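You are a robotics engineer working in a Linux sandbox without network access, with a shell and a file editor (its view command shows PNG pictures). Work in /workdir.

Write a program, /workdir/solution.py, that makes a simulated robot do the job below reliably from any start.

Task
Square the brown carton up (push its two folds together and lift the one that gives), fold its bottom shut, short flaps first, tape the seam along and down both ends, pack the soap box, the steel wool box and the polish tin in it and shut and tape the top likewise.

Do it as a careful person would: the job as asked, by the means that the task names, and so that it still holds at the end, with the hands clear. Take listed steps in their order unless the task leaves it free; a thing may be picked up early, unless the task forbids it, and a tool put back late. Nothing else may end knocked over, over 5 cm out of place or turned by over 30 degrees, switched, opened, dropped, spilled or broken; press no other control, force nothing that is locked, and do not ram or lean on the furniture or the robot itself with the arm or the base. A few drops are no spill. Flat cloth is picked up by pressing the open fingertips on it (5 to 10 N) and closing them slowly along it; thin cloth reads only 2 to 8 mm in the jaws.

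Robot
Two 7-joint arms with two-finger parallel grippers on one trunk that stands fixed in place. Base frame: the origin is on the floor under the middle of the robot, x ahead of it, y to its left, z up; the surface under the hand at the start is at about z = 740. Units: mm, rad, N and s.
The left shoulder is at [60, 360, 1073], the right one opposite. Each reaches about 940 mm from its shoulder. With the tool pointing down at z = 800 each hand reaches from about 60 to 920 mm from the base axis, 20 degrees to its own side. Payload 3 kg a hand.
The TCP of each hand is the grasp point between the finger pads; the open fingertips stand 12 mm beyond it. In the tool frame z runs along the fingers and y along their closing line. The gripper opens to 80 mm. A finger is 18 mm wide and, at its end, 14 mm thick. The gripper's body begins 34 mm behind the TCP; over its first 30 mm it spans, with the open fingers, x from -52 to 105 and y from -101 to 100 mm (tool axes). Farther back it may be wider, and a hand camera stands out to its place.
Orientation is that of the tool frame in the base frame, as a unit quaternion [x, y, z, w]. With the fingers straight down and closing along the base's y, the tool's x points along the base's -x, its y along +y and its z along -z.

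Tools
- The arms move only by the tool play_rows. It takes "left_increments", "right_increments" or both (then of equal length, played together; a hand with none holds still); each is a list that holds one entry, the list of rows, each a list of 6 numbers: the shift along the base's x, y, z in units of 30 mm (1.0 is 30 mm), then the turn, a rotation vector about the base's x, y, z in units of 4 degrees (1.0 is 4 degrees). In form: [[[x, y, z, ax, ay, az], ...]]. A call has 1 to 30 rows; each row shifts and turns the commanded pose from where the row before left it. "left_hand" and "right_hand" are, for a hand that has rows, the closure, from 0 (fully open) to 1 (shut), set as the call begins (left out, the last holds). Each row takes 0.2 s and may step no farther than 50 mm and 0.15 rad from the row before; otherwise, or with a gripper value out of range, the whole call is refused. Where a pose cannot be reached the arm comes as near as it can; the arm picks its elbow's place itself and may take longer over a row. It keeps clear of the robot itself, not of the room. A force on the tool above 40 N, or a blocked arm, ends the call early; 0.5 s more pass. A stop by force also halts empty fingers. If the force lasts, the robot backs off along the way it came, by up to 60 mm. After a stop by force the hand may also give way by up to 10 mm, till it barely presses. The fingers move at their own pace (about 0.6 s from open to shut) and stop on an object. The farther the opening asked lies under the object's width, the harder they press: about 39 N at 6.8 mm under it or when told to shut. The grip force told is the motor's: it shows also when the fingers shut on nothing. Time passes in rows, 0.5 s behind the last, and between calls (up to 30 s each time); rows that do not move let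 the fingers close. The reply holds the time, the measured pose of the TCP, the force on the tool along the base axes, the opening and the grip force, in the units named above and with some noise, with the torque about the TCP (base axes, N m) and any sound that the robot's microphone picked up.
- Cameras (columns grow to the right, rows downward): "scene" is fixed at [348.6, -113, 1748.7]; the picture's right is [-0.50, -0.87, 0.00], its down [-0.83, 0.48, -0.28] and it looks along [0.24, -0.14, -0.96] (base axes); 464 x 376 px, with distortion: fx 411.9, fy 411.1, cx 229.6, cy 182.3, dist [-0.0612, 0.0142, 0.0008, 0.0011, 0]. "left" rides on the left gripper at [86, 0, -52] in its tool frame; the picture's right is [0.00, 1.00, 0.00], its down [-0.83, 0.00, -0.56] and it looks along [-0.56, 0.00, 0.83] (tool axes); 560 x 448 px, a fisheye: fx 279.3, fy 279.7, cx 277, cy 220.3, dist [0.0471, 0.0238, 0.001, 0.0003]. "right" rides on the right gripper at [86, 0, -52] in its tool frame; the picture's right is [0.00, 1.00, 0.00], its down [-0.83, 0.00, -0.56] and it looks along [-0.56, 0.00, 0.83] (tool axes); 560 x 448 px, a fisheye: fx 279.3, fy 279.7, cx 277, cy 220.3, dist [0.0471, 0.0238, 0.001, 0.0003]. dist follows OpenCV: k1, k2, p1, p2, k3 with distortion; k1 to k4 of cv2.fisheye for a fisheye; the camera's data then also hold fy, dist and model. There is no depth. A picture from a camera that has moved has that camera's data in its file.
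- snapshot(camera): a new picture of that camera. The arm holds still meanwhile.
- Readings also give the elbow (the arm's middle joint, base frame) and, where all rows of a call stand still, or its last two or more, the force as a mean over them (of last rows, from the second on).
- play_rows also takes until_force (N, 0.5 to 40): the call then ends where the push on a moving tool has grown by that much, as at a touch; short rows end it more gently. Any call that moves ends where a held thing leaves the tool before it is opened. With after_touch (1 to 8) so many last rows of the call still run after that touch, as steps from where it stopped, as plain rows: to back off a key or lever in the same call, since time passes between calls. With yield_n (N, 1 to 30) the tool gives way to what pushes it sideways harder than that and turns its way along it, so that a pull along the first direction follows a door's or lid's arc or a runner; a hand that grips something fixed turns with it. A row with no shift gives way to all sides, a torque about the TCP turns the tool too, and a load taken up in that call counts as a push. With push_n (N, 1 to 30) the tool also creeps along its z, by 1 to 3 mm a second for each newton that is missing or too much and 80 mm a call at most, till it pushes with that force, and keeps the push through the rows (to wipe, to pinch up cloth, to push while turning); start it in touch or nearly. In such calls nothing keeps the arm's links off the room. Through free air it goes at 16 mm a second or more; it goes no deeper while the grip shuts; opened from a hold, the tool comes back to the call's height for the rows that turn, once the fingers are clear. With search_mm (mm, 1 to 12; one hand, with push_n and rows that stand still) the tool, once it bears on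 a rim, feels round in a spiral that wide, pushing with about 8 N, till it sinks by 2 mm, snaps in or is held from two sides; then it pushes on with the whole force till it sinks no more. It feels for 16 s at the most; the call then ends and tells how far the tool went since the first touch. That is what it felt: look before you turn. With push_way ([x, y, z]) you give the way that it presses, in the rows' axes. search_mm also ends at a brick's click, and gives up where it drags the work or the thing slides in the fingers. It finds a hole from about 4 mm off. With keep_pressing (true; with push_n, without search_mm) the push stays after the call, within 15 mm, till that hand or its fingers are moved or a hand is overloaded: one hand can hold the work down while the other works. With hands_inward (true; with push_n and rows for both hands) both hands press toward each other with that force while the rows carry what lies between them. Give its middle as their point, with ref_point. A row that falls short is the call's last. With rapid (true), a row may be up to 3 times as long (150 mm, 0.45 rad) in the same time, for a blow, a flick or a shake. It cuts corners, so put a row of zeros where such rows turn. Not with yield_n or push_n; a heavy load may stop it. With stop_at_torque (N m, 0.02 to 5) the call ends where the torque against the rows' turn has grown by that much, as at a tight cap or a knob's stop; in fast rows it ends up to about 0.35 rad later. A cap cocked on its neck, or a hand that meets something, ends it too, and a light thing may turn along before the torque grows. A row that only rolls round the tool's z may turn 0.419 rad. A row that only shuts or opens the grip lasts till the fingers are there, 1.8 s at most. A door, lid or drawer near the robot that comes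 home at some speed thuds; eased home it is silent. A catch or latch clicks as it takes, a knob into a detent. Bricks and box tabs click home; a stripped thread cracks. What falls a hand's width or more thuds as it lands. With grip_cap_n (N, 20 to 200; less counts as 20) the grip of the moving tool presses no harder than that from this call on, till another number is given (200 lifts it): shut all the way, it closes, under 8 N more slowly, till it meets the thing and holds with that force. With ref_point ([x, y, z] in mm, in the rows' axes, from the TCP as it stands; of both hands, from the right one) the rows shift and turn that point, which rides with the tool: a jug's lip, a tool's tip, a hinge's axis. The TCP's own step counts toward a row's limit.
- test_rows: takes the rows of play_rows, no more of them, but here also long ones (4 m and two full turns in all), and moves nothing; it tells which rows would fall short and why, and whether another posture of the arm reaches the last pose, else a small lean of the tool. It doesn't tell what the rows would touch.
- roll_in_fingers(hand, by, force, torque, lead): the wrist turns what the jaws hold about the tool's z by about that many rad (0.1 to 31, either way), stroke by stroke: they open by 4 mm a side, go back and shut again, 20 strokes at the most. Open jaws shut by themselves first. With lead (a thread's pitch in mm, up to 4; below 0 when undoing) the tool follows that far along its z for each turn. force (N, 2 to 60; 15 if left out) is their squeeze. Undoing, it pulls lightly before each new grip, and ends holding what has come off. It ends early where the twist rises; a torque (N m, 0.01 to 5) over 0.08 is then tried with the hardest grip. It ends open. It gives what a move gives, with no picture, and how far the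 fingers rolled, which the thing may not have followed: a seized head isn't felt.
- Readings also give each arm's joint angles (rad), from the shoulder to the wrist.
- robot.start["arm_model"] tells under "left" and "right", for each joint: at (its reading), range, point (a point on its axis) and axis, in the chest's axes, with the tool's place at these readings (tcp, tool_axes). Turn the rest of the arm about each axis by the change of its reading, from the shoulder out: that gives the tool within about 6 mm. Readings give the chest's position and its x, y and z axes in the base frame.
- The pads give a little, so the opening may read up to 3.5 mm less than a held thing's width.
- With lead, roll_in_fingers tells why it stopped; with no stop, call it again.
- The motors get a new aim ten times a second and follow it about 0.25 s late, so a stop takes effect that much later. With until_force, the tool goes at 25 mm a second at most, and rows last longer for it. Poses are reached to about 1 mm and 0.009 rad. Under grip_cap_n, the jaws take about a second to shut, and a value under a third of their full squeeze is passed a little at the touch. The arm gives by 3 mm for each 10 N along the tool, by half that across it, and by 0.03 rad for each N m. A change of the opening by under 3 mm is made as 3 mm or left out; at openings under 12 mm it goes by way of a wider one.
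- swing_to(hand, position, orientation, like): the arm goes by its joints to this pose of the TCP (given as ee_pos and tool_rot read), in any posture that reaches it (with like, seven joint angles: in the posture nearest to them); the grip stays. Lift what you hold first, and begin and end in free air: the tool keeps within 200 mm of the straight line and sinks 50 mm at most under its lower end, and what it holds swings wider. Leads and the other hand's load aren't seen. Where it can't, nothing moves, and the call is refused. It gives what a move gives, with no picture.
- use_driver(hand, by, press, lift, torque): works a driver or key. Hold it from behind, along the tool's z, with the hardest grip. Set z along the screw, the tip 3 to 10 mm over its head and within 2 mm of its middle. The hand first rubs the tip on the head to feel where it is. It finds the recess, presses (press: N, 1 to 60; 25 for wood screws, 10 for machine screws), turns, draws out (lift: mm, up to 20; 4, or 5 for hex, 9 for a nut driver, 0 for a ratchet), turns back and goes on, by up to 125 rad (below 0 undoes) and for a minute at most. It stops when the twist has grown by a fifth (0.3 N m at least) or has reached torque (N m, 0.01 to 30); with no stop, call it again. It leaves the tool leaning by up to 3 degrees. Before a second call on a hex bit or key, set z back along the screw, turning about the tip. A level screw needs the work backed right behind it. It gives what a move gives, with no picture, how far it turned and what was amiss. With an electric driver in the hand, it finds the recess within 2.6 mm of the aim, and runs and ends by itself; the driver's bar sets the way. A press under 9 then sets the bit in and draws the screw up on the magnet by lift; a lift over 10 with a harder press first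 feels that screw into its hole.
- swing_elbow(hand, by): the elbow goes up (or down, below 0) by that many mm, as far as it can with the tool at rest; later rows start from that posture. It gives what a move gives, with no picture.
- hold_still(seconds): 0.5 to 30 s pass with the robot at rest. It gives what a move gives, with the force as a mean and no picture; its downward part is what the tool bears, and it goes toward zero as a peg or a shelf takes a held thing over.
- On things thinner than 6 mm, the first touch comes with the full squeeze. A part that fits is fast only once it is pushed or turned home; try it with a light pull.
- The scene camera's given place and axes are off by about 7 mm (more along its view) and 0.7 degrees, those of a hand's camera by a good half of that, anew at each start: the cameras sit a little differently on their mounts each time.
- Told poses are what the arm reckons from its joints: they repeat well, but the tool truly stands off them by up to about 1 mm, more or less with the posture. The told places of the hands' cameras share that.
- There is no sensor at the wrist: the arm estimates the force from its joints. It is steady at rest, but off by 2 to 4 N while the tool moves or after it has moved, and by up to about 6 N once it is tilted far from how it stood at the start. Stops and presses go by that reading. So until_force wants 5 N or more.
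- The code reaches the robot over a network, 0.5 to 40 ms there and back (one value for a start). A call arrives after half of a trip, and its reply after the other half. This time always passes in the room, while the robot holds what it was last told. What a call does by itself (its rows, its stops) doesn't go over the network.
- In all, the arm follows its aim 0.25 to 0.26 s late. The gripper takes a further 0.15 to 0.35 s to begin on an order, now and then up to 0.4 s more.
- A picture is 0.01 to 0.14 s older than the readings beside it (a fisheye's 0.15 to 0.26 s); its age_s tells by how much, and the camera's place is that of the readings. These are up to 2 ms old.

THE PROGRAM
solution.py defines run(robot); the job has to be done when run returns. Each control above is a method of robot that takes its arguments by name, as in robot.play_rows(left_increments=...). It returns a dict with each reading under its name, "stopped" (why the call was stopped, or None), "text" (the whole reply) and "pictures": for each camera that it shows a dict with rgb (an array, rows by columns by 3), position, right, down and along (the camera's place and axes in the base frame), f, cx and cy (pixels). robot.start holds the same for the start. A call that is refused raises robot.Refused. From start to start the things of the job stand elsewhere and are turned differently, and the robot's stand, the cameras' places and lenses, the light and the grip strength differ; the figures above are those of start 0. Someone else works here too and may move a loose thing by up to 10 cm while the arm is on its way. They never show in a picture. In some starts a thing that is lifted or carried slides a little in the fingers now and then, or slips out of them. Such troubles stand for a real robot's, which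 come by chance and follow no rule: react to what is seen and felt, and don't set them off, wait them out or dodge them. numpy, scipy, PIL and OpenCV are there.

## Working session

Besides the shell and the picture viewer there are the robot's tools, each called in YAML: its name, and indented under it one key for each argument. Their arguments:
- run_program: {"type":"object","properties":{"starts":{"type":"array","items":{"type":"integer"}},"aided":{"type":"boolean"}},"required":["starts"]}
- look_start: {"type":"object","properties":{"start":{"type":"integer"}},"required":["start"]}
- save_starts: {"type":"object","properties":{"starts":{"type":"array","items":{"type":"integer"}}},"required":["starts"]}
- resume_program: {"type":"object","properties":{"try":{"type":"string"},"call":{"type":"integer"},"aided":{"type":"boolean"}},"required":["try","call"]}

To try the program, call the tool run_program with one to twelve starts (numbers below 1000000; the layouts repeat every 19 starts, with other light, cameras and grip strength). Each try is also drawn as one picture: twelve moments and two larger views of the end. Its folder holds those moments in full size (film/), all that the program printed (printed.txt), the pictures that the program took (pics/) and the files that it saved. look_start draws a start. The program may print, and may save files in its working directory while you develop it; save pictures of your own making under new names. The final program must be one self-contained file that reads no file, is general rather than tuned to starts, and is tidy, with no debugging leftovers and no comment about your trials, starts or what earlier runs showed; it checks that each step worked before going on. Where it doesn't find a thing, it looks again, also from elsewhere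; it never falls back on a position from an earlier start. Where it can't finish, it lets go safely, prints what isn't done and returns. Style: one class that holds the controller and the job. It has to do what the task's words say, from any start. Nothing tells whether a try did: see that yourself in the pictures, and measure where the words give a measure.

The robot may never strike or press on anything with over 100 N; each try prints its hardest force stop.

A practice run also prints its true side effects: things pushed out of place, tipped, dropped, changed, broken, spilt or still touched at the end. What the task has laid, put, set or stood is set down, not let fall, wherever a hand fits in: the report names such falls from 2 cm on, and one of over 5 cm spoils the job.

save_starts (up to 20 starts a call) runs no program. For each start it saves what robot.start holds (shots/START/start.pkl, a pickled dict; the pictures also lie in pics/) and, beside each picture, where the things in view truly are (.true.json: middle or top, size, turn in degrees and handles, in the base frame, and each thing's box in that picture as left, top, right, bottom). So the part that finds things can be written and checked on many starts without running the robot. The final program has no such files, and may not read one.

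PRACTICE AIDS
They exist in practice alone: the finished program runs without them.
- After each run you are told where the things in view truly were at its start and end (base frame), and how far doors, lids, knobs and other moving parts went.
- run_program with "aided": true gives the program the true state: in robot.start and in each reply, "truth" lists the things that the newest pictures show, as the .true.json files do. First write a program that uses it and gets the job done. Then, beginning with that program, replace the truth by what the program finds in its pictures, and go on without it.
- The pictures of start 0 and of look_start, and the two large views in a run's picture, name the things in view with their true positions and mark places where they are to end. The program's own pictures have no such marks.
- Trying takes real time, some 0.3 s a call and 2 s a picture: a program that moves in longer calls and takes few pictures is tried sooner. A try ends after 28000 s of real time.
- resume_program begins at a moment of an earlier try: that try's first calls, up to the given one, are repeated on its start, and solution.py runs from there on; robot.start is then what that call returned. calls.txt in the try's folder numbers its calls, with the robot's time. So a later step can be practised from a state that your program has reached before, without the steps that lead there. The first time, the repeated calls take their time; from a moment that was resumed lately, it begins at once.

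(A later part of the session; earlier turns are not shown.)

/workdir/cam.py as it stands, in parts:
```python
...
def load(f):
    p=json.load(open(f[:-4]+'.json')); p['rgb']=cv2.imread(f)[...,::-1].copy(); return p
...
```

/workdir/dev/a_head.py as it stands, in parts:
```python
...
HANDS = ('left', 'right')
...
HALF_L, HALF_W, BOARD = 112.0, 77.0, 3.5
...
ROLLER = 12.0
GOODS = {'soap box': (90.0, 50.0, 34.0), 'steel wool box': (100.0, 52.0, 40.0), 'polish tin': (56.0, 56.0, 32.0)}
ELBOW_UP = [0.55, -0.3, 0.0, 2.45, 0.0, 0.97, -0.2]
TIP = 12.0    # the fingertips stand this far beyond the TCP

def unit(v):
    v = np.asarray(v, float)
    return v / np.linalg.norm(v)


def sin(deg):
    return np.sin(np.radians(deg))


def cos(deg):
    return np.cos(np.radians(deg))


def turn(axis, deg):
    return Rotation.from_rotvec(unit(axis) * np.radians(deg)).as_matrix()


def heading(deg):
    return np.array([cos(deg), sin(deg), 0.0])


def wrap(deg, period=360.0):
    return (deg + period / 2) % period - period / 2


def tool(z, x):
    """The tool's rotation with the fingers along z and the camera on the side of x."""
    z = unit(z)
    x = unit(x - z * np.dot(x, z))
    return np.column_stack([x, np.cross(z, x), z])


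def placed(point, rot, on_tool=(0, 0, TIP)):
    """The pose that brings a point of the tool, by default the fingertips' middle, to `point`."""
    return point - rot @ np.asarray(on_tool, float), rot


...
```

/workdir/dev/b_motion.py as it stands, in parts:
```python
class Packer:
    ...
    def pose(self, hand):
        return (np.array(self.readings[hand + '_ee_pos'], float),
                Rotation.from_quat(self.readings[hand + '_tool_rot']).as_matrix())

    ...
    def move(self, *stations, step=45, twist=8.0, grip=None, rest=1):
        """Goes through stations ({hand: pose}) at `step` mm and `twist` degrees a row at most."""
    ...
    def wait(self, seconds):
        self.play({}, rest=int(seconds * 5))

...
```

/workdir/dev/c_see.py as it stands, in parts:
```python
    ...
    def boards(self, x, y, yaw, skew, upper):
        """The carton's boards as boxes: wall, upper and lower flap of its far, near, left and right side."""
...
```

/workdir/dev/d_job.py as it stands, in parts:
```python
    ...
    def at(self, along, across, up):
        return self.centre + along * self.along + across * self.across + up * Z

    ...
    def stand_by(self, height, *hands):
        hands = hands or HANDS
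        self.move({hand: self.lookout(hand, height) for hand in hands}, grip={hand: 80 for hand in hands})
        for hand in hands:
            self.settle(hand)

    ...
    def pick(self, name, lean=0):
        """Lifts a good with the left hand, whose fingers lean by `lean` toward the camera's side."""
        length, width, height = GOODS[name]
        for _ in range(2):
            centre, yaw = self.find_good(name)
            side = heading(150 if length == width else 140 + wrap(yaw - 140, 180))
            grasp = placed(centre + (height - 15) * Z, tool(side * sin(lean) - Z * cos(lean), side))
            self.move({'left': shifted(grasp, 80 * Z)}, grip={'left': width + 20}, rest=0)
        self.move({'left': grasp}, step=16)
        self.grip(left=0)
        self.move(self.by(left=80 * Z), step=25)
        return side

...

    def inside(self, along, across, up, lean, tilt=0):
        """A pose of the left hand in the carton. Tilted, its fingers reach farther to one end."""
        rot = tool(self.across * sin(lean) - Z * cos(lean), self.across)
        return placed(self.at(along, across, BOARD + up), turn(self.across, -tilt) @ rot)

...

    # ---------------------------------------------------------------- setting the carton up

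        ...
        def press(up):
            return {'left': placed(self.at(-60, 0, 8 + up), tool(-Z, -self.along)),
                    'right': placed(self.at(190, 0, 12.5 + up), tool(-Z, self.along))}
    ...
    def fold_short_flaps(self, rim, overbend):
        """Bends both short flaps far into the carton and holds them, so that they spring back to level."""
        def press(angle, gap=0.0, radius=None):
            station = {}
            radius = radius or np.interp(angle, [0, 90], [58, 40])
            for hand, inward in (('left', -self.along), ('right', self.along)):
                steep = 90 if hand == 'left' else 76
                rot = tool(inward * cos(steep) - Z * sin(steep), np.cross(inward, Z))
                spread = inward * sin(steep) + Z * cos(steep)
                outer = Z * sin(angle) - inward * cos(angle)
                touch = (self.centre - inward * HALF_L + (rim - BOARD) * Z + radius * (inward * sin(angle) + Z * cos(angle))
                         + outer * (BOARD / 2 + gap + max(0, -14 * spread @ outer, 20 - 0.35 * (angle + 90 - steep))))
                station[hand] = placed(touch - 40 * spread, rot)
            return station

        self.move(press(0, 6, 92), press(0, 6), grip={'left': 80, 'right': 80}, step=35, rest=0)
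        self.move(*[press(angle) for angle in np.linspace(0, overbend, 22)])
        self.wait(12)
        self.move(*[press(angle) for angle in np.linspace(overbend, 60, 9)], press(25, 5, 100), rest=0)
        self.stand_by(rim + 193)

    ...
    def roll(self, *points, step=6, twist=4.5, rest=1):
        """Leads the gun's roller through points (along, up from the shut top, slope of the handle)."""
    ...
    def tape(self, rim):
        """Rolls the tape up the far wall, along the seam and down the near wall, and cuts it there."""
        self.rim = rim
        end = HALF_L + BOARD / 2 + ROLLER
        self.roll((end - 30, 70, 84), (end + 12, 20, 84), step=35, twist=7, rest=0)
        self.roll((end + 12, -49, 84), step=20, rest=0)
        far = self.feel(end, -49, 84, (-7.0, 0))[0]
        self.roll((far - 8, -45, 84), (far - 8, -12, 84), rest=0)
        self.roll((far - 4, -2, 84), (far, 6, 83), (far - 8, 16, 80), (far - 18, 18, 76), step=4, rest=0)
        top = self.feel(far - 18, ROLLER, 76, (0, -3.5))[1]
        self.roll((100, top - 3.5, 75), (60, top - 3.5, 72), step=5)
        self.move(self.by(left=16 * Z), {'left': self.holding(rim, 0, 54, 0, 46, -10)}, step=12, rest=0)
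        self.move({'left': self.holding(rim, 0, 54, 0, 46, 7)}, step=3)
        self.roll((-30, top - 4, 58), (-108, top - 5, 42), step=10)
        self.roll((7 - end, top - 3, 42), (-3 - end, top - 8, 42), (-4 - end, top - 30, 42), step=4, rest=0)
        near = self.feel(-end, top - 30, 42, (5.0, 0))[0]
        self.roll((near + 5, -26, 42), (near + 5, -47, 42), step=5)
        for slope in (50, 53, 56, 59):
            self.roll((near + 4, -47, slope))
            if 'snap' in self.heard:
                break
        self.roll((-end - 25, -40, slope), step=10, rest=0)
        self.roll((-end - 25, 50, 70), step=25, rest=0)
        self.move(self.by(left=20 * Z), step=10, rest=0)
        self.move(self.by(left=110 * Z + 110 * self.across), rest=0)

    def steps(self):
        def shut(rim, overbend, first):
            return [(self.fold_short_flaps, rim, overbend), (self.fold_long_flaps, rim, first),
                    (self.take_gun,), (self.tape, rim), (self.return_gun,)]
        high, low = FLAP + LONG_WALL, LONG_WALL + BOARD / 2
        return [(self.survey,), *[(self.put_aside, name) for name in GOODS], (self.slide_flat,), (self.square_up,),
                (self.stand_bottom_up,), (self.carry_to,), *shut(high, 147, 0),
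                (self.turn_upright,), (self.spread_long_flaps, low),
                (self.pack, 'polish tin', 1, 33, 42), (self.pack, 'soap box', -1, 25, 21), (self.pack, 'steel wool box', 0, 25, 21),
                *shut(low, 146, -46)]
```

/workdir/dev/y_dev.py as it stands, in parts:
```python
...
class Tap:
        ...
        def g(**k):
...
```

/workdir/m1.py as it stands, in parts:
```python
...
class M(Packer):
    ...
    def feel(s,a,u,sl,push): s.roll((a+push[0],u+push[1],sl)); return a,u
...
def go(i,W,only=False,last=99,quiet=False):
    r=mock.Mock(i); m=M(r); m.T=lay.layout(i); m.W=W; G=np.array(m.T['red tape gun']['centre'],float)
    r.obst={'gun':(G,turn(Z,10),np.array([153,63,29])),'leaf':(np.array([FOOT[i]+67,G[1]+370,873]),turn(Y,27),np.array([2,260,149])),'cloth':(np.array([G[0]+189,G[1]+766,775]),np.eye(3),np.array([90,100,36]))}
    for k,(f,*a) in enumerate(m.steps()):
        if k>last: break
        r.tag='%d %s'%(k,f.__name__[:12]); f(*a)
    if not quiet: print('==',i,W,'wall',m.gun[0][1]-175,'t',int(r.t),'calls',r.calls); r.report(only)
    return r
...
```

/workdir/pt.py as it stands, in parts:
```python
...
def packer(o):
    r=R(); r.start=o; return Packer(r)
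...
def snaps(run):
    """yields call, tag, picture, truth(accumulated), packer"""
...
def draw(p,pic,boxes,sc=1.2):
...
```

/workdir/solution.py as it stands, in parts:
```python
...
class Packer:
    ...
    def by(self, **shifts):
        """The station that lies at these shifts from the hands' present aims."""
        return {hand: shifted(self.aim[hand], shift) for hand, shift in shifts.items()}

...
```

View /workdir/start0/pics/000_scene.png

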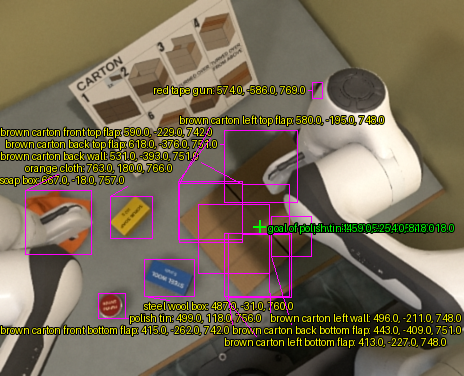

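```bash
cd /workdir && cat rol.py && python3 rol.py 031 0 | cut -c1-170
```

```text
import pickle,numpy as np,sys
from scipy.spatial.transform import Rotation as Rot
np.set_printoptions(precision=1,suppress=True,linewidth=200)
rec=pickle.load(open('runs/%s_start%s/rec.pkl'%(sys.argv[1],sys.argv[2]),'rb')); T=pickle.load(open("runs/025_start9/states.pkl","rb"))[11][2]
for n,tag,name,k,o in rec:
    T.update({t['name']:t for t in o.get('truth') or []})
    if tag=='tape' and name=='play_rows' and (len(sys.argv)<4 or int(sys.argv[3])<=n<=int(sys.argv[4])):
        c=T['brown carton']; y=np.radians((c['yaw']+90)%180-90); a=np.array([np.cos(y),np.sin(y),0]); F=np.array([a,np.cross([0,0,1],a),[0,0,1]])
        P=np.mean([T['brown carton'+w]['centre'] for w in('',' back wall',' left wall',' right wall')],0); P[2]+=52.25
        R=Rot.from_quat(o['right_tool_rot']).as_matrix(); p=o['right_ee_pos']+R@[-179.5,-33.5,1]
        print(n,F@(p-P),'a%.1f'%np.degrees(np.arctan2(R[2,0],-R[:,0]@a)),'F',F@o['right_force'],'M%.2f'%(F[1]@o['right_moment']),o['right_width'],P,[l[7:] for l in o['text'].split('\n') if l.startswith('heard')] or '')
100 [137.4   1.8  22.2] a83.9 F [ 2.9 -1.  -0.2] M-0.12 21.9 [519.    8.  918.2] 
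101 [137.8   0.9 -48.1] a84.0 F [ 2.9 -1.7 -0.6] M-0.09 21.9 [519.    8.  918.2] 
102 [124.2   1.  -48.1] a82.7 F [ 6.1 -1.   0.2] M-0.81 21.9 [519.    8.  918.2] ['rip']
103 [123.5   0.4 -10.5] a82.2 F [ 7.8 -1.2 -1.7] M-1.02 21.9 [518.8   8.  918.2] ['rip']
104 [106.4   2.7  19.4] a75.9 F [ 2.6 -1.9 -0.8] M0.04 21.9 [519.    8.  918.2] 
105 [106.5   2.3  13.5] a75.7 F [ 3.1 -0.6  9.1] M0.08 21.9 [519.    8.  918.2] ['rip']
106 [62.6  2.3 13.6] a71.3 F [ 2.4 -1.   8.1] M-0.23 21.9 [519.    8.  918.2] ['rip']
107 [62.5  2.4 13.6] a71.4 F [ 2.5 -1.6  8.3] M-0.13 21.9 [518.8   8.5 918.2] 
108 [62.2  2.8 13.5] a71.4 F [ 2.6 -1.5  7.1] M-0.21 21.9 [519.    8.  918.2] 
109 [-106.1    2.9   12.7] a41.0 F [ 2.6 -1.5  6.9] M-0.72 21.9 [519.    7.8 918.2] ['rip, rip, rip, rip, rip']
110 [-131.9    3.5  -17. ] a42.3 F [ 3.5 -2.3 -1.2] M0.16 21.9 [519.    7.8 918.2] 
111 [-128.2    3.9  -19. ] a43.4 F [-4.2 -2.   0.8] M0.83 21.9 [520.    8.  918.2] ['rip']
112 [-128.1    4.1  -48.2] a43.2 F [-1.9  0.6  0. ] M0.77 21.9 [520.    8.2 918.2] ['rip']
113 [-128.8    3.1  -47.7] a51.0 F [-0.3 -1.5  0.3] M0.66 21.9 [520.    8.2 918.2] ['snap']
114 [-153.9    3.3  -40. ] a50.2 F [ 2.  -1.8 -0.9] M0.10 21.9 [520.    8.2 918.2] 
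115 [-152.8    2.8   51. ] a69.8 F [ 2.2 -0.9 -0.5] M0.06 21.9 [520.    8.2 918.2] 
116 [-153.5    1.6   51.1] a70.1 F [ 2.  -1.6 -0.8] M0.07 21.9 [519.8   9.2 918.2] 
117 [-153.4    2.    51.2] a70.1 F [ 2.4 -2.  -0.3] M0.10 21.9 [519.8   9.2 918.2] 
253 [140.9   0.2  22.1] a83.5 F [ 1.6 -2.1  0.4] M-0.09 21.9 [511.    6.  844.2] 
254 [140.4   0.2 -47.3] a83.8 F [ 2.8 -1.5 -0.8] M-0.07 21.9 [511.    6.  844.2] 
255 [125.2   0.4 -48.1] a82.9 F [ 5.1 -2.1 -0.9] M-0.39 21.9 [511.    6.  844.2] 
256 [124.3  -0.1 -11.1] a82.5 F [ 7.2 -1.6 -0.1] M-0.68 21.9 [511.    6.  844.2] ['rip']
257 [109.    0.7  19.1] a76.1 F [ 3.  -2.3 -1. ] M0.08 21.9 [511.    6.  844.2] 
258 [112.1   0.9  10.4] a75.3 F [ 4.1 -2.5  3.9] M-0.33 21.9 [511.    6.  844.2] ['rip']
259 [114.4   0.9   8.4] a74.8 F [ 6.  -1.7  4.2] M-0.74 21.9 [511.    6.  844.2] 
260 [115.9   1.    6.9] a74.4 F [ 7.  -1.5  3. ] M-0.80 21.9 [511.    6.  844.2] 
261 [68.9  0.   8.7] a70.1 F [ 5.3 -1.2  9.3] M-0.69 23.6 [511.    6.  844.2] ['rip']
262 [68.5 -0.2  8.8] a70.3 F [ 4.  -1.8 10.7] M-0.57 23.6 [511.    6.  844.2] 
263 [68.2 -0.1  8.7] a70.3 F [ 5.  -1.5  9.4] M-0.64 23.6 [511.    6.  844.2] 
264 [-104.8   -2.     4. ] a41.4 F [ 1.8 -2.1  4.5] M-0.59 23.1 [511.    6.  844.2] ['rip, rip, rip, rip, rip']
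265 [-129.4   -0.9  -22.8] a42.2 F [ 2.7 -2.2 -1.4] M0.18 21.9 [511.    6.  844.2] 
266 [-126.7    1.8  -25.7] a43.5 F [-5.  -1.8  1.4] M1.03 21.9 [512.5   6.  844.2] ['rip']
267 [-125.6    2.5  -49.3] a43.2 F [-4.5 -0.6  0.7] M1.01 21.9 [512.8   6.  844.2] ['rip']
268 [-126.5    2.6  -48.8] a51.1 F [-3.3 -2.9 -1.6] M0.83 22.1 [512.8   6.  844.2] ['snap']
269 [-149.7    2.7  -38.7] a49.7 F [ 2.9 -0.6 -1.7] M0.05 22.1 [512.8   6.  844.2] 
270 [-149.4    2.5   51.3] a69.5 F [ 2.5 -1.9 -1.4] M0.18 21.9 [512.8   6.  844.2] 
271 [-149.9    1.9   50.6] a69.8 F [ 2.4 -2.2 -0.6] M0.03 21.9 [512.8   6.  844.2] 
272 [-149.9    2.5   51.1] a69.8 F [ 2.4 -1.4 -1.4] M0.10 21.9 [512.8   6.  844.2] 
```

```bash
cd /workdir && cat > pk.py <<'E'
import pickle,numpy as np,sys
from scipy.spatial.transform import Rotation as Rot
np.set_printoptions(precision=0,suppress=True,linewidth=200)
rec=pickle.load(open('runs/%s_start%s/rec.pkl'%(sys.argv[1],sys.argv[2]),'rb')); T=pickle.load(open("runs/025_start9/states.pkl","rb"))[11][2]
for n,tag,name,k,o in rec:
    T.update({t['name']:t for t in o.get('truth') or []})
    if tag=='pack' and name=='play_rows':
        c=T['brown carton']; y=np.radians((c['yaw']+90)%180-90); a=np.array([np.cos(y),np.sin(y),0]); F=np.array([a,np.cross([0,0,1],a),[0,0,1]])
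        P=np.mean([T['brown carton'+w]['centre'] for w in('',' back wall',' left wall',' right wall')],0); P[2]=743.5
        R=Rot.from_quat(o['left_tool_rot']).as_matrix(); p=F@(o['left_ee_pos']+R@[0,0,12]-P)
        if abs(p[1])<80 and p[2]<100: print(n,p,'F',F@o['left_force'],'w%.0f'%o['left_width'],*['%s%s'%(g[:4],F@(T[g]['centre']-P)) for g in('polish tin','soap box','steel wool box') if abs((F@(T[g]['centre']-P))[1])<90])
E
python3 pk.py 031 0
```

```text
177 [24. 43. 54.] F [ 2. -0.  1.] w54 poli[25. 43. 50.]
178 [24. 43. 28.] F [ 0.  0. -0.] w54 poli[25. 43. 26.]
179 [24. 43. 28.] F [0. 0. 1.] w74 poli[27. 44. 18.]
180 [24. 43. 64.] F [ 1.  0. -1.] w74 poli[27. 44. 18.]
181 [-12.  42.  58.] F [ 3. -0.  1.] w0 poli[27. 44. 18.]
182 [ 4. 42. 25.] F [0. 1. 0.] w0 poli[45. 44. 20.]
183 [ 4. 42. 25.] F [0. 1. 0.] w32 poli[63. 45. 20.]
184 [ 4. 42. 25.] F [0. 1. 0.] w64 poli[78. 46. 20.]
185 [ 0. 42. 31.] F [ 0.  0. -1.] w64 poli[78. 46. 20.]
198 [-24.  21.  54.] F [ 2. -0. -1.] w50 poli[78. 46. 20.] soap[-25.  21.  52.]
199 [-24.  22.  30.] F [-1. -1. -0.] w50 poli[78. 46. 20.] soap[-25.  22.  28.]
200 [-24.  22.  30.] F [-1. -0.  1.] w68 poli[78. 46. 20.] soap[-28.  22.  20.]
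201 [-24.  22.  65.] F [ 1.  0. -1.] w68 poli[78. 46. 20.] soap[-28.  22.  20.]
202 [13. 22. 58.] F [ 1. -1.  0.] w0 poli[78. 46. 20.] soap[-28.  22.  20.]
203 [ 5. 22. 25.] F [ 2. -1.  1.] w0 poli[78. 46. 20.] soap[-34.  22.  20.]
204 [ 6. 22. 25.] F [ 2. -1.  2.] w32 poli[78. 46. 20.] soap[-50.  22.  20.]
205 [ 6. 22. 25.] F [-0. -2.  2.] w64 poli[78. 46. 20.] soap[-66.  21.  20.]
206 [ 9. 24. 30.] F [ 0. -1. -0.] w64 poli[79. 47. 20.] soap[-66.  21.  20.]
219 [ 0. 22. 54.] F [2. 0. 1.] w52 poli[78. 47. 20.] soap[-66.  21.  20.] stee[ 1. 22. 48.]
220 [ 0. 22. 29.] F [ 1.  0. -0.] w52 poli[78. 47. 20.] soap[-66.  21.  20.] stee[ 1. 22. 24.]
221 [ 0. 22. 29.] F [1. 0. 0.] w62 poli[78. 47. 20.] soap[-71.  21.  20.] stee[ 1. 22. 20.]
222 [ 0. 22. 64.] F [ 2. -1. -3.] w62 poli[78. 47. 20.] soap[-71.  21.  20.] stee[ 1. 22. 20.]
```

```bash
cd /workdir && cat > pc.py <<'E'
from pt import *
st=pickle.load(open('shots/0/start.pkl','rb')); p=packer(st); p.centre=np.array([520,0,740.]); p.yaw=0; p.lying=False; p.lower=90; p.skew=0
B=p.boards(520,0,0,0,[0,0,-40,-40]); N=[s+'.'+w for s in('far','near','left','right') for w in('wall','up','low')]
H={'bar':[[x*(19 if abs(y)>50 else 31),y,-z] for x in(-1,1) for y in(-102,-70,-45,0,45,70,102) for z in range(34,104,6)],
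 'block':[[x,y,-z] for x in(-52,-28) for y in(-14,14) for z in range(48,85,4)],
 'cam':[[x,y,-z] for x,z in((78,70),(102,55),(114,72),(91,86)) for y in(-12.5,12.5)],
 'l7':[[44*cos(a),44*sin(a),-z] for a in range(0,360,15) for z in range(113,260,5)]}
def cl(pose):
    o=[]
    for k,P in H.items():
        P=np.array(P)@pose[1].T+pose[0]; best=(99,'')
        for n,(c,A,h) in zip(N,B):
            if 'low' in n: continue
            q=np.abs((P-c)@A)-h; d=(np.linalg.norm(np.maximum(q,0),axis=1)+np.minimum(q.max(1),0)).min(); best=min(best,(d,n))
        o.append('%s %.0f %s'%(k,*best))
    return ' | '.join(o)
for a in [(24,42,28,33,18),(15,42,25,33,11),(15,36,25,33,11),(15,30,25,25,11),(15,21,25,25,11),(-24,36,27,33,-18),(-24,30,27,25,-18),(-24,21,28,25,-18),(0,21,28,25,0),(4,21,24,25,0),(0,10,28,15,0),(0,15,28,20,0),(15,15,25,20,11),(-24,15,27,20,-18)]: print(a,cl(p.inside(*a)))
E
python3 pc.py
```

```text
(24, 42, 28, 33, 18) bar -1 far.wall | block 21 right.wall | cam 7 left.up | l7 12 right.up
(15, 42, 25, 33, 11) bar 0 far.wall | block 21 right.wall | cam 9 left.up | l7 13 right.up
(15, 36, 25, 33, 11) bar 0 far.wall | block 15 right.wall | cam 13 left.up | l7 8 right.up
(15, 30, 25, 25, 11) bar 1 far.wall | block 17 right.wall | cam 1 left.up | l7 21 right.up
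(15, 21, 25, 25, 11) bar 1 far.wall | block 8 right.wall | cam 8 left.up | l7 14 right.up
(-24, 36, 27, 33, -18) bar -1 near.wall | block 15 right.wall | cam 11 left.up | l7 7 right.up
(-24, 30, 27, 25, -18) bar -1 near.wall | block 17 right.wall | cam -1 left.up | l7 20 right.up
(-24, 21, 28, 25, -18) bar -1 near.wall | block 8 right.wall | cam 7 left.up | l7 13 right.up
(0, 21, 28, 25, 0) bar 8 far.up | block 8 right.wall | cam 13 left.up | l7 17 right.up
(4, 21, 24, 25, 0) bar 4 far.up | block 8 right.wall | cam 10 left.up | l7 15 right.up
(0, 10, 28, 15, 0) bar 8 far.up | block 12 right.wall | cam -0 left.up | l7 32 right.up
(0, 15, 28, 20, 0) bar 8 far.up | block 8 right.wall | cam 7 left.up | l7 24 right.up
(15, 15, 25, 20, 11) bar 2 far.wall | block 8 right.wall | cam 2 left.up | l7 21 right.up
(-24, 15, 27, 20, -18) bar 0 near.wall | block 8 right.wall | cam 1 left.up | l7 19 right.up
```

```bash
cd /workdir && python3 - <<'E'
import re
s=open('dev/d_job.py').read()
def rep(a,b):
    global s
    assert s.count(a)==1,a
    s=s.replace(a,b)
rep("""            grasp = placed(centre + (height - 15) * Z, tool(""","""            grasp = placed(centre + (height - 15) * Z + side * lean * (length - width) / 120, tool(""")
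a=s.index('    def inside('); b=s.index('    # ---------------------------------------------------------------- setting the carton up')
s=s[:a]+'''    def inside(self, up, end=0, along=0):
        """A pose of the left hand in the carton. Tilted, its fingers reach toward the far (1) or near (-1) end."""
        tilt = (0, 11, -18)[end]
        rot = turn(self.across, -tilt) @ tool(self.across * sin(LEAN) - Z * cos(LEAN), self.across)
        return placed(self.at(along + 1.33 * tilt, 21, BOARD + up), rot)

    def pack(self, name, end):
        """Sets a good on the carton's floor: in the middle (end = 0), or slid to an end (1 or -1)."""
        _, width, height = GOODS[name]
        self.pick(name, LEAN)
        up = height - 12 + (0, 4.5, 7)[end]
        self.move(self.by(left=150 * Z, right=-200 * Y), {'left': self.inside(225)}, rest=0)
        self.move({'left': self.inside(120)}, {'left': self.inside(up + 25, end)}, step=15, rest=0)
        self.move({'left': self.inside(up, end)}, step=8)
        self.grip(left=width + (18 if end else 10))
        self.move(self.by(left=35 * Z), step=12)
        if end:
            self.move({'left': self.inside(65)}, {'left': self.inside(57, -end)}, grip={'left': 0}, step=10, twist=5)
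            self.move({'left': self.inside(27, -end)}, {'left': self.inside(24, 0, 4 * end)}, step=6, twist=4)
            self.grip(left=32)
            self.grip(left=64)
            self.move({'left': self.inside(30)}, rest=0)
        self.move({'left': self.inside(225)}, step=25, rest=0)
        self.stand_by(296)

'''+s[b:]
rep("""(self.pack, 'polish tin', 1, 33, 42), (self.pack, 'soap box', -1, 25, 21), (self.pack, 'steel wool box', 0, 25, 21)""","""(self.pack, 'polish tin', 1), (self.pack, 'soap box', -1), (self.pack, 'steel wool box', 0)""")
rep("""station[hand] = placed(touch - 40 * spread, rot)""","""station[hand] = placed(touch - spread * (np.interp(angle, [55, 85], [0, 40]) if hand == 'left' else 40), rot)""")
rep("""        self.move(press(0, 6, 92), press(0, 6), grip={'left': 80, 'right': 80}, step=35, rest=0)
        self.move(*[press(angle) for angle in np.linspace(0, overbend, 22)])
        self.wait(12)
        self.move(*[press(angle) for angle in np.linspace(overbend, 60, 9)], press(25, 5, 100), rest=0)
""","""        self.move(press(0, 6, 92), press(0, 6), *[press(angle) for angle in np.linspace(0, 55, 9)],
                  grip={'left': 0, 'right': 80}, step=35, rest=0)
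        self.move(*[press(angle) for angle in np.linspace(55, overbend, 18)], grip={'left': 80})
        self.wait(12)
        self.move(*[press(angle) for angle in np.linspace(overbend, 85, 7)], press(85, 80), rest=0)
""")
a=s.index('        self.roll((end - 30, 70, 84)'); b=s.index("        self.move(self.by(left=16 * Z)")
s=s[:a]+'''        self.roll((end - 30, 70, 76), (end + 10, 20, 76), step=35, twist=7, rest=0)
        self.roll((end + 10, -20, 76), (end + 4, -48, 76), step=14, rest=0)
        self.centre = self.at(self.feel(end, -48, 76, (-7.0, 0))[0] + 1 - end, 0, 0)
        self.roll((end - 9, -47, 76), (end - 9, -12, 76), rest=0)
        self.roll((end - 5, -2, 76), (end - 1, 6, 76), (end - 9, 17, 76), (98, 19, 76), step=4, rest=0)
        top = self.feel(98, ROLLER, 76, (0, -3.5))[1]
        self.roll((96, top - 3.5, 76), (60, top - 3.5, 72), step=5)
'''+s[b:]
a=s.index('        self.roll((-30, top - 4, 58)'); b=s.index("        for slope in (50")
s=s[:a]+'''        self.roll((-30, top - 4, 58), (-104, top - 5, 43), step=10)
        self.roll((-108, top + 4, 42), (-end - 3, top + 3, 42), (-end - 12, 2, 42), (-end - 12, -20, 42), rest=0)
        near = self.feel(-end, -20, 42, (5.0, 0))[0]
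        self.roll((near + 5, -26, 42), (near + 5, -47, 42), step=5)
'''+s[b:]
open('dev/d_job.py','w').write(s)
s=open('dev/a_head.py').read()
rep("TIP = 12.0 ","LEAN = 25.0    # the left hand leans this much as it packs, to keep its camera off the flap\nTIP = 12.0 ")
open('dev/a_head.py','w').write(s)
E
cat > m2.py <<'E'
import m1,sys
from multiprocessing import Pool
import io,contextlib
def f(a):
    b=io.StringIO()
    with contextlib.redirect_stdout(b): m1.go(a[0],a[1:],only=True)
    return b.getvalue()
if __name__=='__main__':
    with Pool(2) as p:
        for o in p.map(f,eval(sys.argv[1])): print(o,end='')
E
time python3 m2.py "[(18,515,8,11),(18,498,8,16)]"
```

```text
== 18 (515, 8, 11) wall -711.0 t 546 calls 244
! 1 put_aside      t   7 L 0.25 j4 R 0.37 j4 err 0/0 arms  298 wrist/bar   ymin -526 elbow z  61 lbar   dq 0.26l obs  13 cloth/lbar
! 3 put_aside      t  36 L 0.12 j4 R 0.37 j4 err 0/0 arms  299 l7/bar      ymin -526 elbow z  59 lbar   dq 0.60l obs 136 cloth/lbar
! 4 slide_flat     t  51 L 0.24 j4 R 0.33 j4 err 0/0 arms   22 wrist/wrist ymin -528 elbow z  47 lbar   dq 0.30r obs  16 gun/rcam
! 5 square_up      t  64 L 0.45 j4 R 0.56 j4 err 0/0 arms   88 wrist/wrist ymin -499 elbow z  13 lcam   dq 0.25l obs   7 cloth/lbar
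! 6 stand_bottom   t 110 L 0.43 j7 R 0.41 j7 err 0/0 arms   99 bar/bar     ymin -499 elbow z  37 lbar   dq 0.15r obs   9 cloth/lbar
! 8 fold_short_f   t 153 L 0.65 j4 R 0.35 j4 err 0/0 arms   13 bar/bar     ymin -500 upper z 159 rbar   dq 0.13l obs  23 leaf/lbar
! 9 fold_long_fl   t 182 L 0.48 j4 R 0.65 j4 err 0/0 arms   41 block/bar   ymin -494 elbow z 159 rcam   dq 0.50l obs 131 leaf/rbar
! 10 take_gun      t 201 L 0.61 j4 R 0.47 j4 err 0/0 arms  154 block/bar   ymin -659 bar   z   7 rroll  dq 0.14r obs -32 gun/rroll
! 11 tape          t 211 L 0.44 j4 R 0.08 j4 err 0/0 arms   29 block/roll  ymin -603 bar   z 153 lcam   dq 0.29l obs  43 leaf/rroll
! 12 return_gun    t 254 L 0.41 j4 R 0.33 j4 err 0/0 arms  116 bar/bar     ymin -659 bar   z  -3 rroll  dq 0.20r obs -32 gun/rroll
! 18 fold_short_f  t 427 L 0.52 j4 R 0.33 j4 err 0/0 arms   13 bar/bar     ymin -476 upper z  85 rbar   dq 0.16r obs -11 leaf/lbar
! 20 take_gun      t 477 L 0.74 j6 R 0.46 j4 err 0/0 arms  128 wrist/bar   ymin -659 bar   z   7 rroll  dq 0.15r obs -32 gun/rroll
! 21 tape          t 487 L 0.42 j4 R 0.11 j4 err 0/0 arms   29 block/roll  ymin -603 bar   z  79 lcam   dq 0.20l obs   9 leaf/rroll
! 22 return_gun    t 530 L 0.36 j4 R 0.30 j4 err 0/0 arms  116 bar/bar     ymin -659 bar   z  -3 rroll  dq 0.24l obs -32 gun/rroll
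== 18 (498, 8, 16) wall -711.0 t 548 calls 244
! 1 put_aside      t   7 L 0.25 j4 R 0.33 j4 err 0/0 arms  299 wrist/bar   ymin -532 elbow z  61 lbar   dq 0.27l obs  13 cloth/lbar
! 3 put_aside      t  36 L 0.12 j4 R 0.33 j4 err 0/0 arms  298 l7/bar      ymin -532 elbow z  59 lbar   dq 0.64l obs 136 cloth/lbar
! 4 slide_flat     t  51 L 0.24 j4 R 0.30 j4 err 0/0 arms   19 wrist/wrist ymin -534 elbow z  47 lbar   dq 0.32r obs  16 gun/rcam
! 8 fold_short_f   t 152 L 0.61 j4 R 0.28 j4 err 0/0 arms   13 bar/bar     ymin -515 upper z 159 rbar   dq 0.12r obs  42 leaf/lbar
! 9 fold_long_fl   t 182 L 0.36 j4 R 0.62 j4 err 0/0 arms   41 block/bar   ymin -501 elbow z 159 rcam   dq 0.68l obs 141 leaf/rbar
! 10 take_gun      t 201 L 0.56 j4 R 0.47 j4 err 0/0 arms  154 block/bar   ymin -659 bar   z   7 rroll  dq 0.14r obs -32 gun/rroll
! 11 tape          t 211 L 0.32 j4 R 0.06 j4 err 0/0 arms   29 block/roll  ymin -602 bar   z 153 lcam   dq 0.42l obs  62 leaf/rroll
! 12 return_gun    t 254 L 0.31 j4 R 0.33 j4 err 0/0 arms  116 bar/bar     ymin -659 bar   z  -3 rroll  dq 0.21r obs -32 gun/rroll
! 18 fold_short_f  t 428 L 0.48 j4 R 0.26 j4 err 0/0 arms   13 bar/bar     ymin -487 upper z  85 rbar   dq 0.20r obs   8 leaf/lbar
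! 20 take_gun      t 478 L 0.72 j4 R 0.46 j4 err 0/0 arms  131 wrist/bar   ymin -659 bar   z   7 rroll  dq 0.15r obs -32 gun/rroll
! 21 tape          t 488 L 0.27 j4 R 0.10 j4 err 0/0 arms   29 block/roll  ymin -602 bar   z  79 lcam   dq 0.37l obs  27 leaf/rroll
! 22 return_gun    t 531 L 0.25 j4 R 0.30 j4 err 0/0 arms  116 bar/bar     ymin -659 bar   z  -3 rroll  dq 0.23l obs -32 gun/rroll
real	0m5.207s
user	0m8.555s
sys	0m0.229s
```

```bash
cd /workdir && cat > sf.py <<'E'
from pt import *
import mock
HAND=mock.HAND
def press(angle,halves,steeps=(90,76),rim=102.75,c=np.array([510,8,740.]),yaw=11):
    al=heading(yaw); st={}; radius=np.interp(angle,[0,90],[58,40])
    for hand,inward,half,steep in zip(HANDS,(-al,al),halves,steeps):
        rot=tool(inward*cos(steep)-Z*sin(steep),np.cross(inward,Z)); spread=inward*sin(steep)+Z*cos(steep); outer=Z*sin(angle)-inward*cos(angle)
        touch=(c-inward*HALF_L+(rim-BOARD)*Z+radius*(inward*sin(angle)+Z*cos(angle))+outer*(BOARD/2+max(0,-14*spread@outer,20-0.35*(angle+90-steep))))
        p,R=placed(touch-half*spread,rot); st[hand]=np.c_[p+HAND[:,:3]@R.T,HAND[:,3]]
    L,R=st['left'],st['right']; gap=(np.linalg.norm(L[:,None,:3]-R[None,:,:3],axis=2)-L[:,None,3]-R[None,:,3]).min()
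    leaf=((np.array([665,0,740])-L[:,:3])@np.array([cos(27),0,-sin(27)])-L[:,3]).min()
    return '%3.0f/%3.0f'%(gap,leaf)
for h in (0,18,25,40): print(h,*[press(a,(h,40)) for a in (0,20,40,55,70,85,100,115,130,146)])
E
python3 sf.py
```

```text
0 119/ 33  70/ 55  33/ 66  13/ 70   1/ 70  -1/ 64   1/ 58   7/ 51  17/ 42  33/ 32
18 137/ 17  88/ 39  51/ 51  31/ 55  19/ 54  17/ 48  19/ 42  24/ 35  35/ 27  51/ 16
25 144/ 11  95/ 33  58/ 45  38/ 48  26/ 48  24/ 42  26/ 36  31/ 29  42/ 21  58/ 10
40 159/ -2 110/ 20  73/ 31  53/ 35  41/ 35  39/ 29  41/ 23  46/ 16  57/  7  73/ -3
```

```bash
cd /workdir && python3 - <<'E'
s=open('dev/d_job.py').read()
def rep(a,b):
    global s
    assert s.count(a)==1,a
    s=s.replace(a,b)
rep("""station[hand] = placed(touch - spread * (np.interp(angle, [55, 85], [0, 40]) if hand == 'left' else 40), rot)""","""station[hand] = placed(touch - spread * opening[hand] / 2, rot)""")
rep("""        self.move(press(0, 6, 92), press(0, 6), *[press(angle) for angle in np.linspace(0, 55, 9)],
                  grip={'left': 0, 'right': 80}, step=35, rest=0)
        self.move(*[press(angle) for angle in np.linspace(55, overbend, 18)], grip={'left': 80})
        self.wait(12)
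        self.move(*[press(angle) for angle in np.linspace(overbend, 85, 7)], press(85, 80), rest=0)
""","""        opening = {'left': 42, 'right': 80}
        self.move(press(0, 6, 92), press(0, 6), grip=opening, step=35, rest=0)
        self.move(*[press(angle) for angle in np.linspace(0, overbend, 22)])
        self.wait(12)
        self.move(*[press(angle) for angle in np.linspace(overbend, 60, 9)], press(25, 5, 100), rest=0)
""")
open('dev/d_job.py','w').write(s)
E
python3 - <<'E'
import m1,numpy as np
for W in [(515,8,11),(510,8,15),(510,25,15)]:
    r=m1.go(18,W,last=11,quiet=True)
    print(W,np.round([3.037-q[3] for t,ql,q,S in r.trace if t.startswith('11 ')][::2][-32:],2))
E
```

```text
(515, 8, 11) [0.59 0.53 0.47 0.41 0.35 0.3  0.24 0.18 0.16 0.13 0.1  0.08 0.08 0.08 0.1  0.13 0.13 0.13 0.14 0.15 0.17 0.19 0.21 0.24 0.26 0.21 0.2  0.24 0.3  0.3  0.3  0.3 ]
(510, 8, 15) [0.61 0.55 0.49 0.43 0.37 0.31 0.26 0.2  0.18 0.15 0.11 0.1  0.09 0.09 0.11 0.14 0.14 0.15 0.15 0.16 0.19 0.21 0.23 0.26 0.28 0.22 0.21 0.26 0.32 0.32 0.32 0.32]
(510, 25, 15) [0.6  0.54 0.48 0.42 0.36 0.31 0.25 0.21 0.18 0.15 0.13 0.11 0.11 0.11 0.15 0.17 0.17 0.17 0.17 0.2  0.22 0.24 0.26 0.29 0.27 0.21 0.26 0.31 0.34 0.34 0.34 0.34]
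```

```bash
cd /workdir && python3 - <<'E'
s=open('dev/d_job.py').read()
def rep(a,b):
    global s
    assert s.count(a)==1,a
    s=s.replace(a,b)
rep("self.roll((-108, top + 4, 42), (-end - 3, top + 3, 42), (-end - 12, 2, 42), (-end - 12, -20, 42), rest=0)","self.roll((-108, top + 4, 45), (-end - 3, top + 3, 50), (-end - 12, 2, 50), (-end - 11, -20, 45), rest=0)")
open('dev/d_job.py','w').write(s)
E
cat g.py; ./g.py a 4 0.55 shots/{1,3,8,11,12,15}/pics/000_{scene,left}.png
```

```text
#!/usr/bin/env python3
# g.py out cols scale files...   (hand pictures are turned upright)
import sys, numpy as np, cv2
out,n,sc=sys.argv[1],int(sys.argv[2]),float(sys.argv[3])
L=[]
for f in sys.argv[4:]:
    im=cv2.imread(f)
    if '_left' in f or '_right' in f: im=im[::-1,::-1]
    im=cv2.resize(im,(int(560*sc),int(448*sc)),interpolation=cv2.INTER_CUBIC if sc>=0.83 else cv2.INTER_AREA)
    im=(255*(im/255.)**0.75).astype(np.uint8)
    cv2.putText(im,f.split('/')[-1][:-4],(3,14),0,0.5,(0,255,255),1)
    L.append(im)
while len(L)%n: L.append(L[0]*0)
cv2.imwrite('v/'+out+'.png',np.vstack([np.hstack(L[i:i+n]) for i in range(0,len(L),n)]))
```

View /workdir/v/a.png

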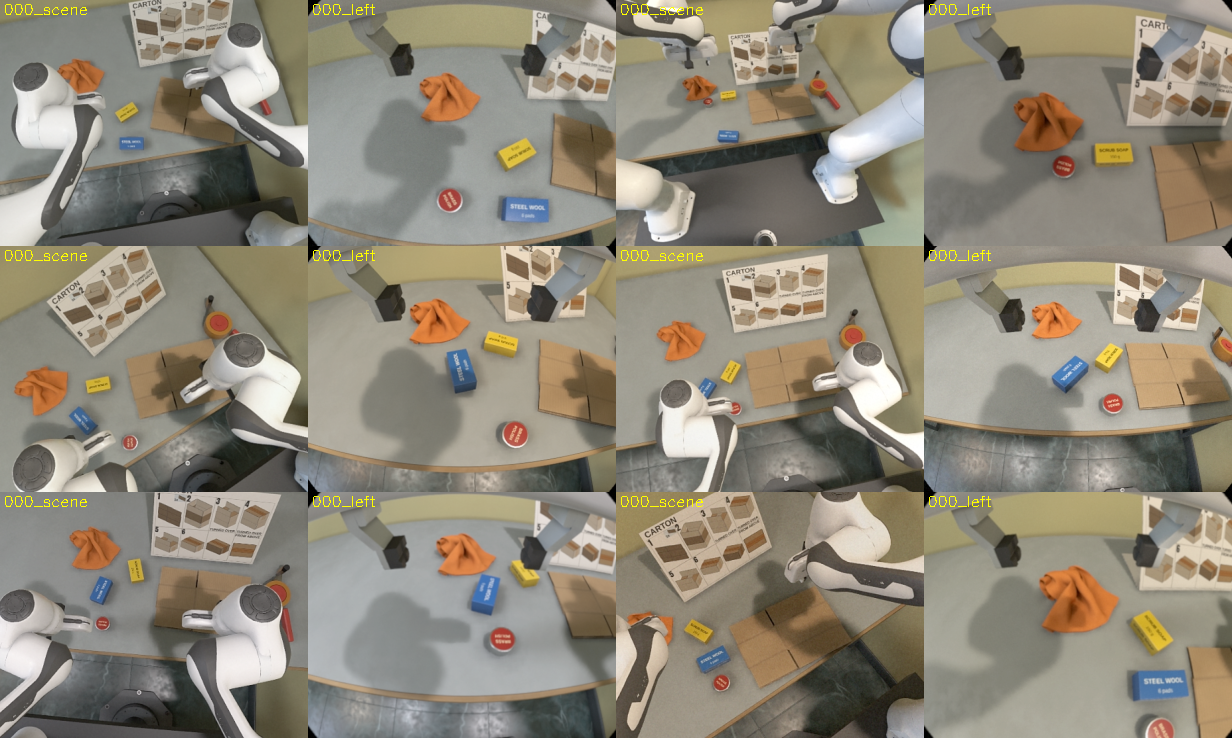

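```bash
cd /workdir && cat >> pt.py <<'E'
def state(T):
    """true (x,y,yaw,skew,upper), lying, lower"""
    W={w:np.array(T['brown carton'+(' %s wall'%w if w!='front' else '')]['centre'],float) for w in('front','back','left','right')}
    c=np.mean(list(W.values()),0); d=W['right']-W['left']; F=lambda s,e:T['brown carton %s %s flap'%(s,e)]
    if abs(W['front'][2]-W['back'][2])>5:
        return [*W['front'][:2],np.degrees(np.arctan2(d[1],d[0])),90-T['brown carton left wall']['now'],0,0,0,0],True,0
    yaw=np.degrees(np.arctan2(d[1],d[0])); yaw=wrap(yaw-40,180)+40; up,lo=('top','bottom') if F('front','top')['centre'][2]>c[2] else ('bottom','top')
    order=sorted(('left','right'),key=lambda w:-W[w]@heading(yaw))+sorted(('front','back'),key=lambda w:-W[w]@heading(yaw+90))
    e=W[order[2]]-W[order[3]]
    return [*c[:2],yaw,wrap(yaw+90-np.degrees(np.arctan2(e[1],e[0]))),*[F(s,up)['now'] for s in order]],False,90 if F('front',lo)['now']>45 else 0
def pairs(run):
    last=None
    for n,tag,pic,T,p in snaps(run):
        if last and pic['camera']=='right' and last[0]==n-1 and last[1]['camera']=='left': yield n-1,tag,[last[1],pic],T,p
        last=n,pic
E
cat > t2.py <<'E'
from pt import *
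ims=[]
for n,tag,pics,T,p in pairs(sys.argv[1]):
    g,p.lying,p.lower=state(T); g=np.array(g); t0=time.time()
    model=lambda v:(p.boards(*v[:4],v[4:]),p.mounts)
    f,q=p.fit(pics,model,g+np.random.uniform(-1,1,8)*[12,12,3,1,3,3,3,3],[8,8,3,3,5,5,5,5],(24,24,6))
    print(n,tag[:8],g,f-g,'%.2f %.1fs'%(q,time.time()-t0))
    if str(n) in sys.argv[2:]: ims.append(np.hstack([draw(p,pic,model(f)[0],1.1) for pic in pics]))
if ims: cv2.imwrite('v/a.png',np.vstack(ims))
E
python3 t2.py 031_start0 50 84
```

```text
50 stand_bo [524.    4.  -90.   -2.6   0.    0.    0.    0. ] [ 1.4 -0.2 -0.1  0.5  0.9  6.6  7.2 -1.5] 0.17 0.1s
61 carry_to [520.2   7.   90.3   0.3   0.    0.    0.1   0. ] [ 0.3 -2.3 -0.6 -1.6 -0.2  1.6  0.8 -5.3] 0.14 0.2s
74 fold_sho [523.    7.8  11.1   2.8   0.    0.    0.1   0. ] [-1.6 -1.  -0.2 -1.   2.9  3.6 -0.3  0.6] 0.18 0.1s
84 fold_lon [518.    8.5  12.7  -0.9  88.   86.4   0.7   0. ] [ 0.1 -1.1  0.3  0.7  5.2 -7.8 -0.5  0.6] 0.17 0.2s
98 tape [518.8   8.   12.9  -0.2  90.   90.   90.3  90.3] [-0.3 10.9 -0.6 -1.1 -1.2  0.7 -0.8 -3.4] 0.14 0.1s
126 return_g [519.8   9.2  12.9  -0.3  90.   90.   90.3  90.2] [ -0.1   0.2  -0.3  -1.8  -0.6  -0.9 -17.6 -13.4] 0.19 0.1s
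138 return_g [519.8   9.2  12.9  -0.3  90.   90.   90.3  90.2] [ -0.8  -0.6  -0.1  -1.6   0.8   0.2  -0.4 -13.4] 0.16 0.1s
140 turn_upr [519.8   9.2  12.9  -0.3  90.   90.   90.3  90.2] [-0.3 -0.3 -0.3 -2.2  0.3 -1.5 -0.6  0.5] 0.14 0.1s
160 spread_l [520.8   9.   12.9   0.5   0.    0.1   0.4   0.6] [-2.  -1.  -0.3  0.4  1.6  3.7 -0.3  0.7] 0.20 0.1s
169 pack [520.    9.   12.9   0.9   0.    0.1 -41.2 -41.3] [ 1.6  0.4 -0.4 -1.3  5.   1.9  0.9 -0.5] 0.20 0.1s
190 pack [520.    9.   12.9   0.9   0.    0.2 -41.2 -41.2] [ 1.2  0.1 -0.5 -0.9  4.5  1.7  0.7 -0.7] 0.21 0.1s
211 pack [511.    6.   12.4   0.4   0.   -1.5 -41.1 -41.1] [ 1.3 -0.1 -0.7  0.5  4.3  2.6  0.8 -0.5] 0.20 0.1s
227 fold_sho [511.    6.   12.4   0.4   0.   -1.4 -41.1 -41.1] [ 1.3  0.1 -0.7  0.3  4.5  2.6  0.7 -0.6] 0.18 0.1s
237 fold_lon [511.    6.   12.4   0.4  85.4  83.9 -41.  -41.1] [-1.3  0.2 -0.3 -0.2  4.6 -3.7  1.2 -1.1] 0.26 0.1s
251 tape [511.    6.   12.4   0.4  90.   90.   90.3  90.3] [-0.8  9.6 -1.1 -1.4 -1.5 -0.5 -0.8 -2.3] 0.19 0.1s
281 return_g [512.8   6.   12.4   0.   90.   90.   90.3  90.2] [  2.5 -20.8  -0.2  -0.9   3.5   1.5  -1.2  -1.1] 0.15 0.1s
293 return_g [512.8   6.   12.4   0.   90.   90.   90.3  90.2] [ -1.5  -0.6  -0.3  -0.5   2.2  -0.8 -24.  -15.5] 0.23 0.1s
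```

View /workdir/v/a.png

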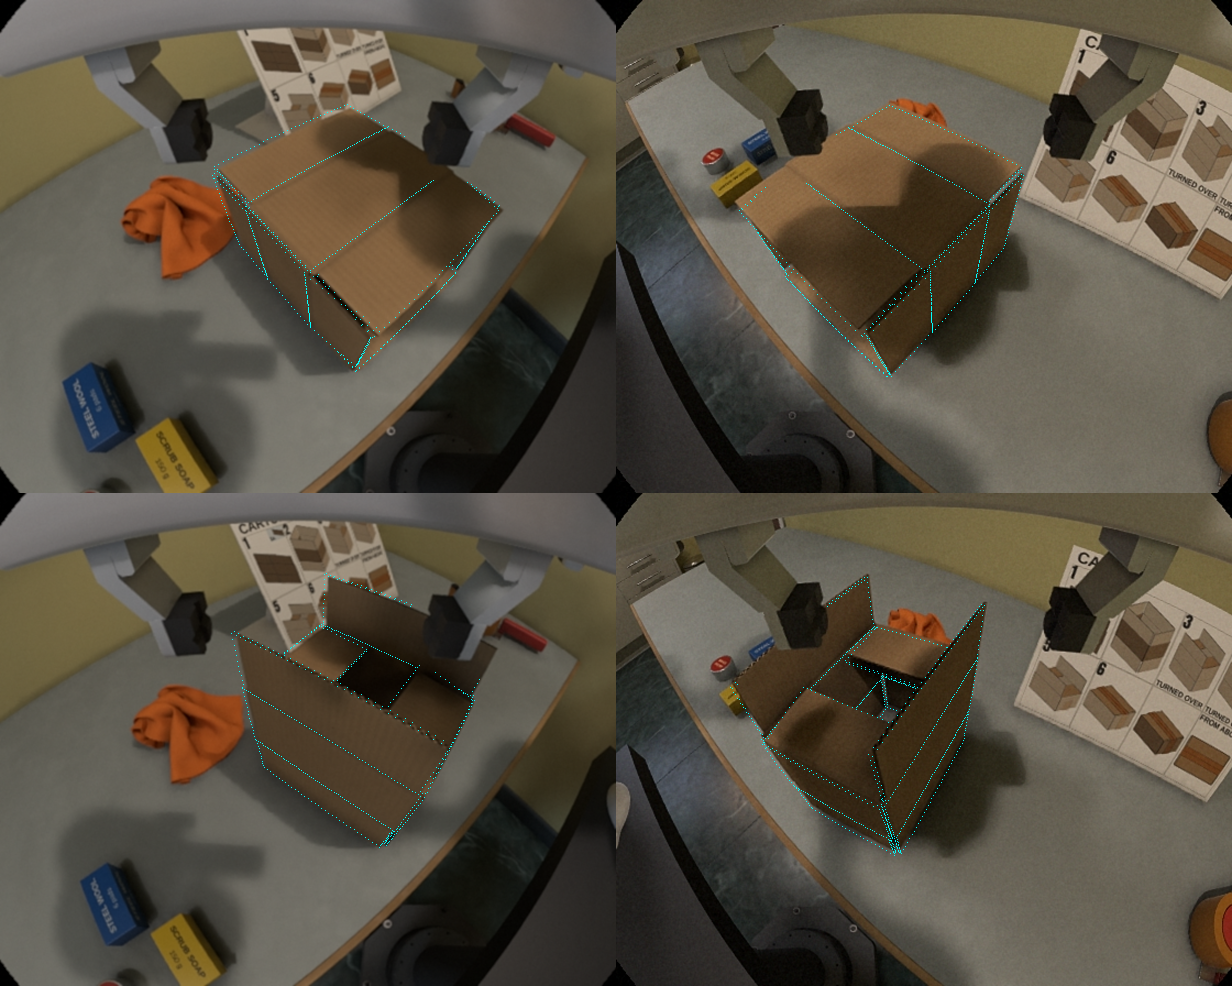

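```bash
cd /workdir && cat > t3.py <<'E'
from pt import *
D={'short':[],'long':[]}
for run in ('031_start0','031_start7','031_start11','031_start18'):
    for n,tag,name,k,o in pickle.load(open('runs/%s/rec.pkl'%run,'rb')):
        T={t['name']:t for t in o.get('truth') or []}
        try:
            W={w:np.array(T['brown carton'+(' %s wall'%w if w!='front' else '')]['centre'],float) for w in('front','back','left','right')}
        except KeyError: continue
        if np.ptp([w[2] for w in W.values()])>1: continue
        c=np.mean(list(W.values()),0)
        for s in W:
            out=unit(W[s]-c)
            for e in('top','bottom'):
                f=T.get('brown carton %s %s flap'%(s,e))
                if f: d=np.array(f['centre'])-c; D['short' if s in('left','right') else 'long'].append([f['now'],d@out,abs(d[2]),(W[s]-c)@out])
        if n==84 and run[-2:]=='t0':
            for k_,t in T.items():
                if 'carton' in k_ and ('left' in k_ or 'back' in k_): print(k_,{a:b for a,b in t.items() if a in('size','now','yaw','tilt')})
for k,v in D.items():
    v=np.array(v); a=v[:,0]
    f=least_squares(lambda h:np.r_[h[0]-h[2]*sin(a)+h[3]*cos(a)-v[:,1],h[1]+h[2]*cos(a)+h[3]*sin(a)-v[:,2]],[100,50,38,0])
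    print(k,len(v),'hinge out,up; half length; offset',np.round(f.x,2).tolist(),'rms %.2f'%f.fun.std(),'wall %.2f'%v[:,3].mean())
E
python3 t3.py
```

```text
brown carton back bottom flap {'now': 0.0}
brown carton back wall {'now': 89.4}
brown carton left bottom flap {'now': 88.0}
brown carton left wall {'now': 90.6}
brown carton back top flap {'now': 0.8}
brown carton left top flap {'now': 0.0}
short 2370 hinge out,up; half length; offset [111.77, 46.57, 38.08, 0.05] rms 0.39 wall 111.82
long 2470 hinge out,up; half length; offset [76.93, 50.61, 38.12, -0.1] rms 0.47 wall 76.84
```

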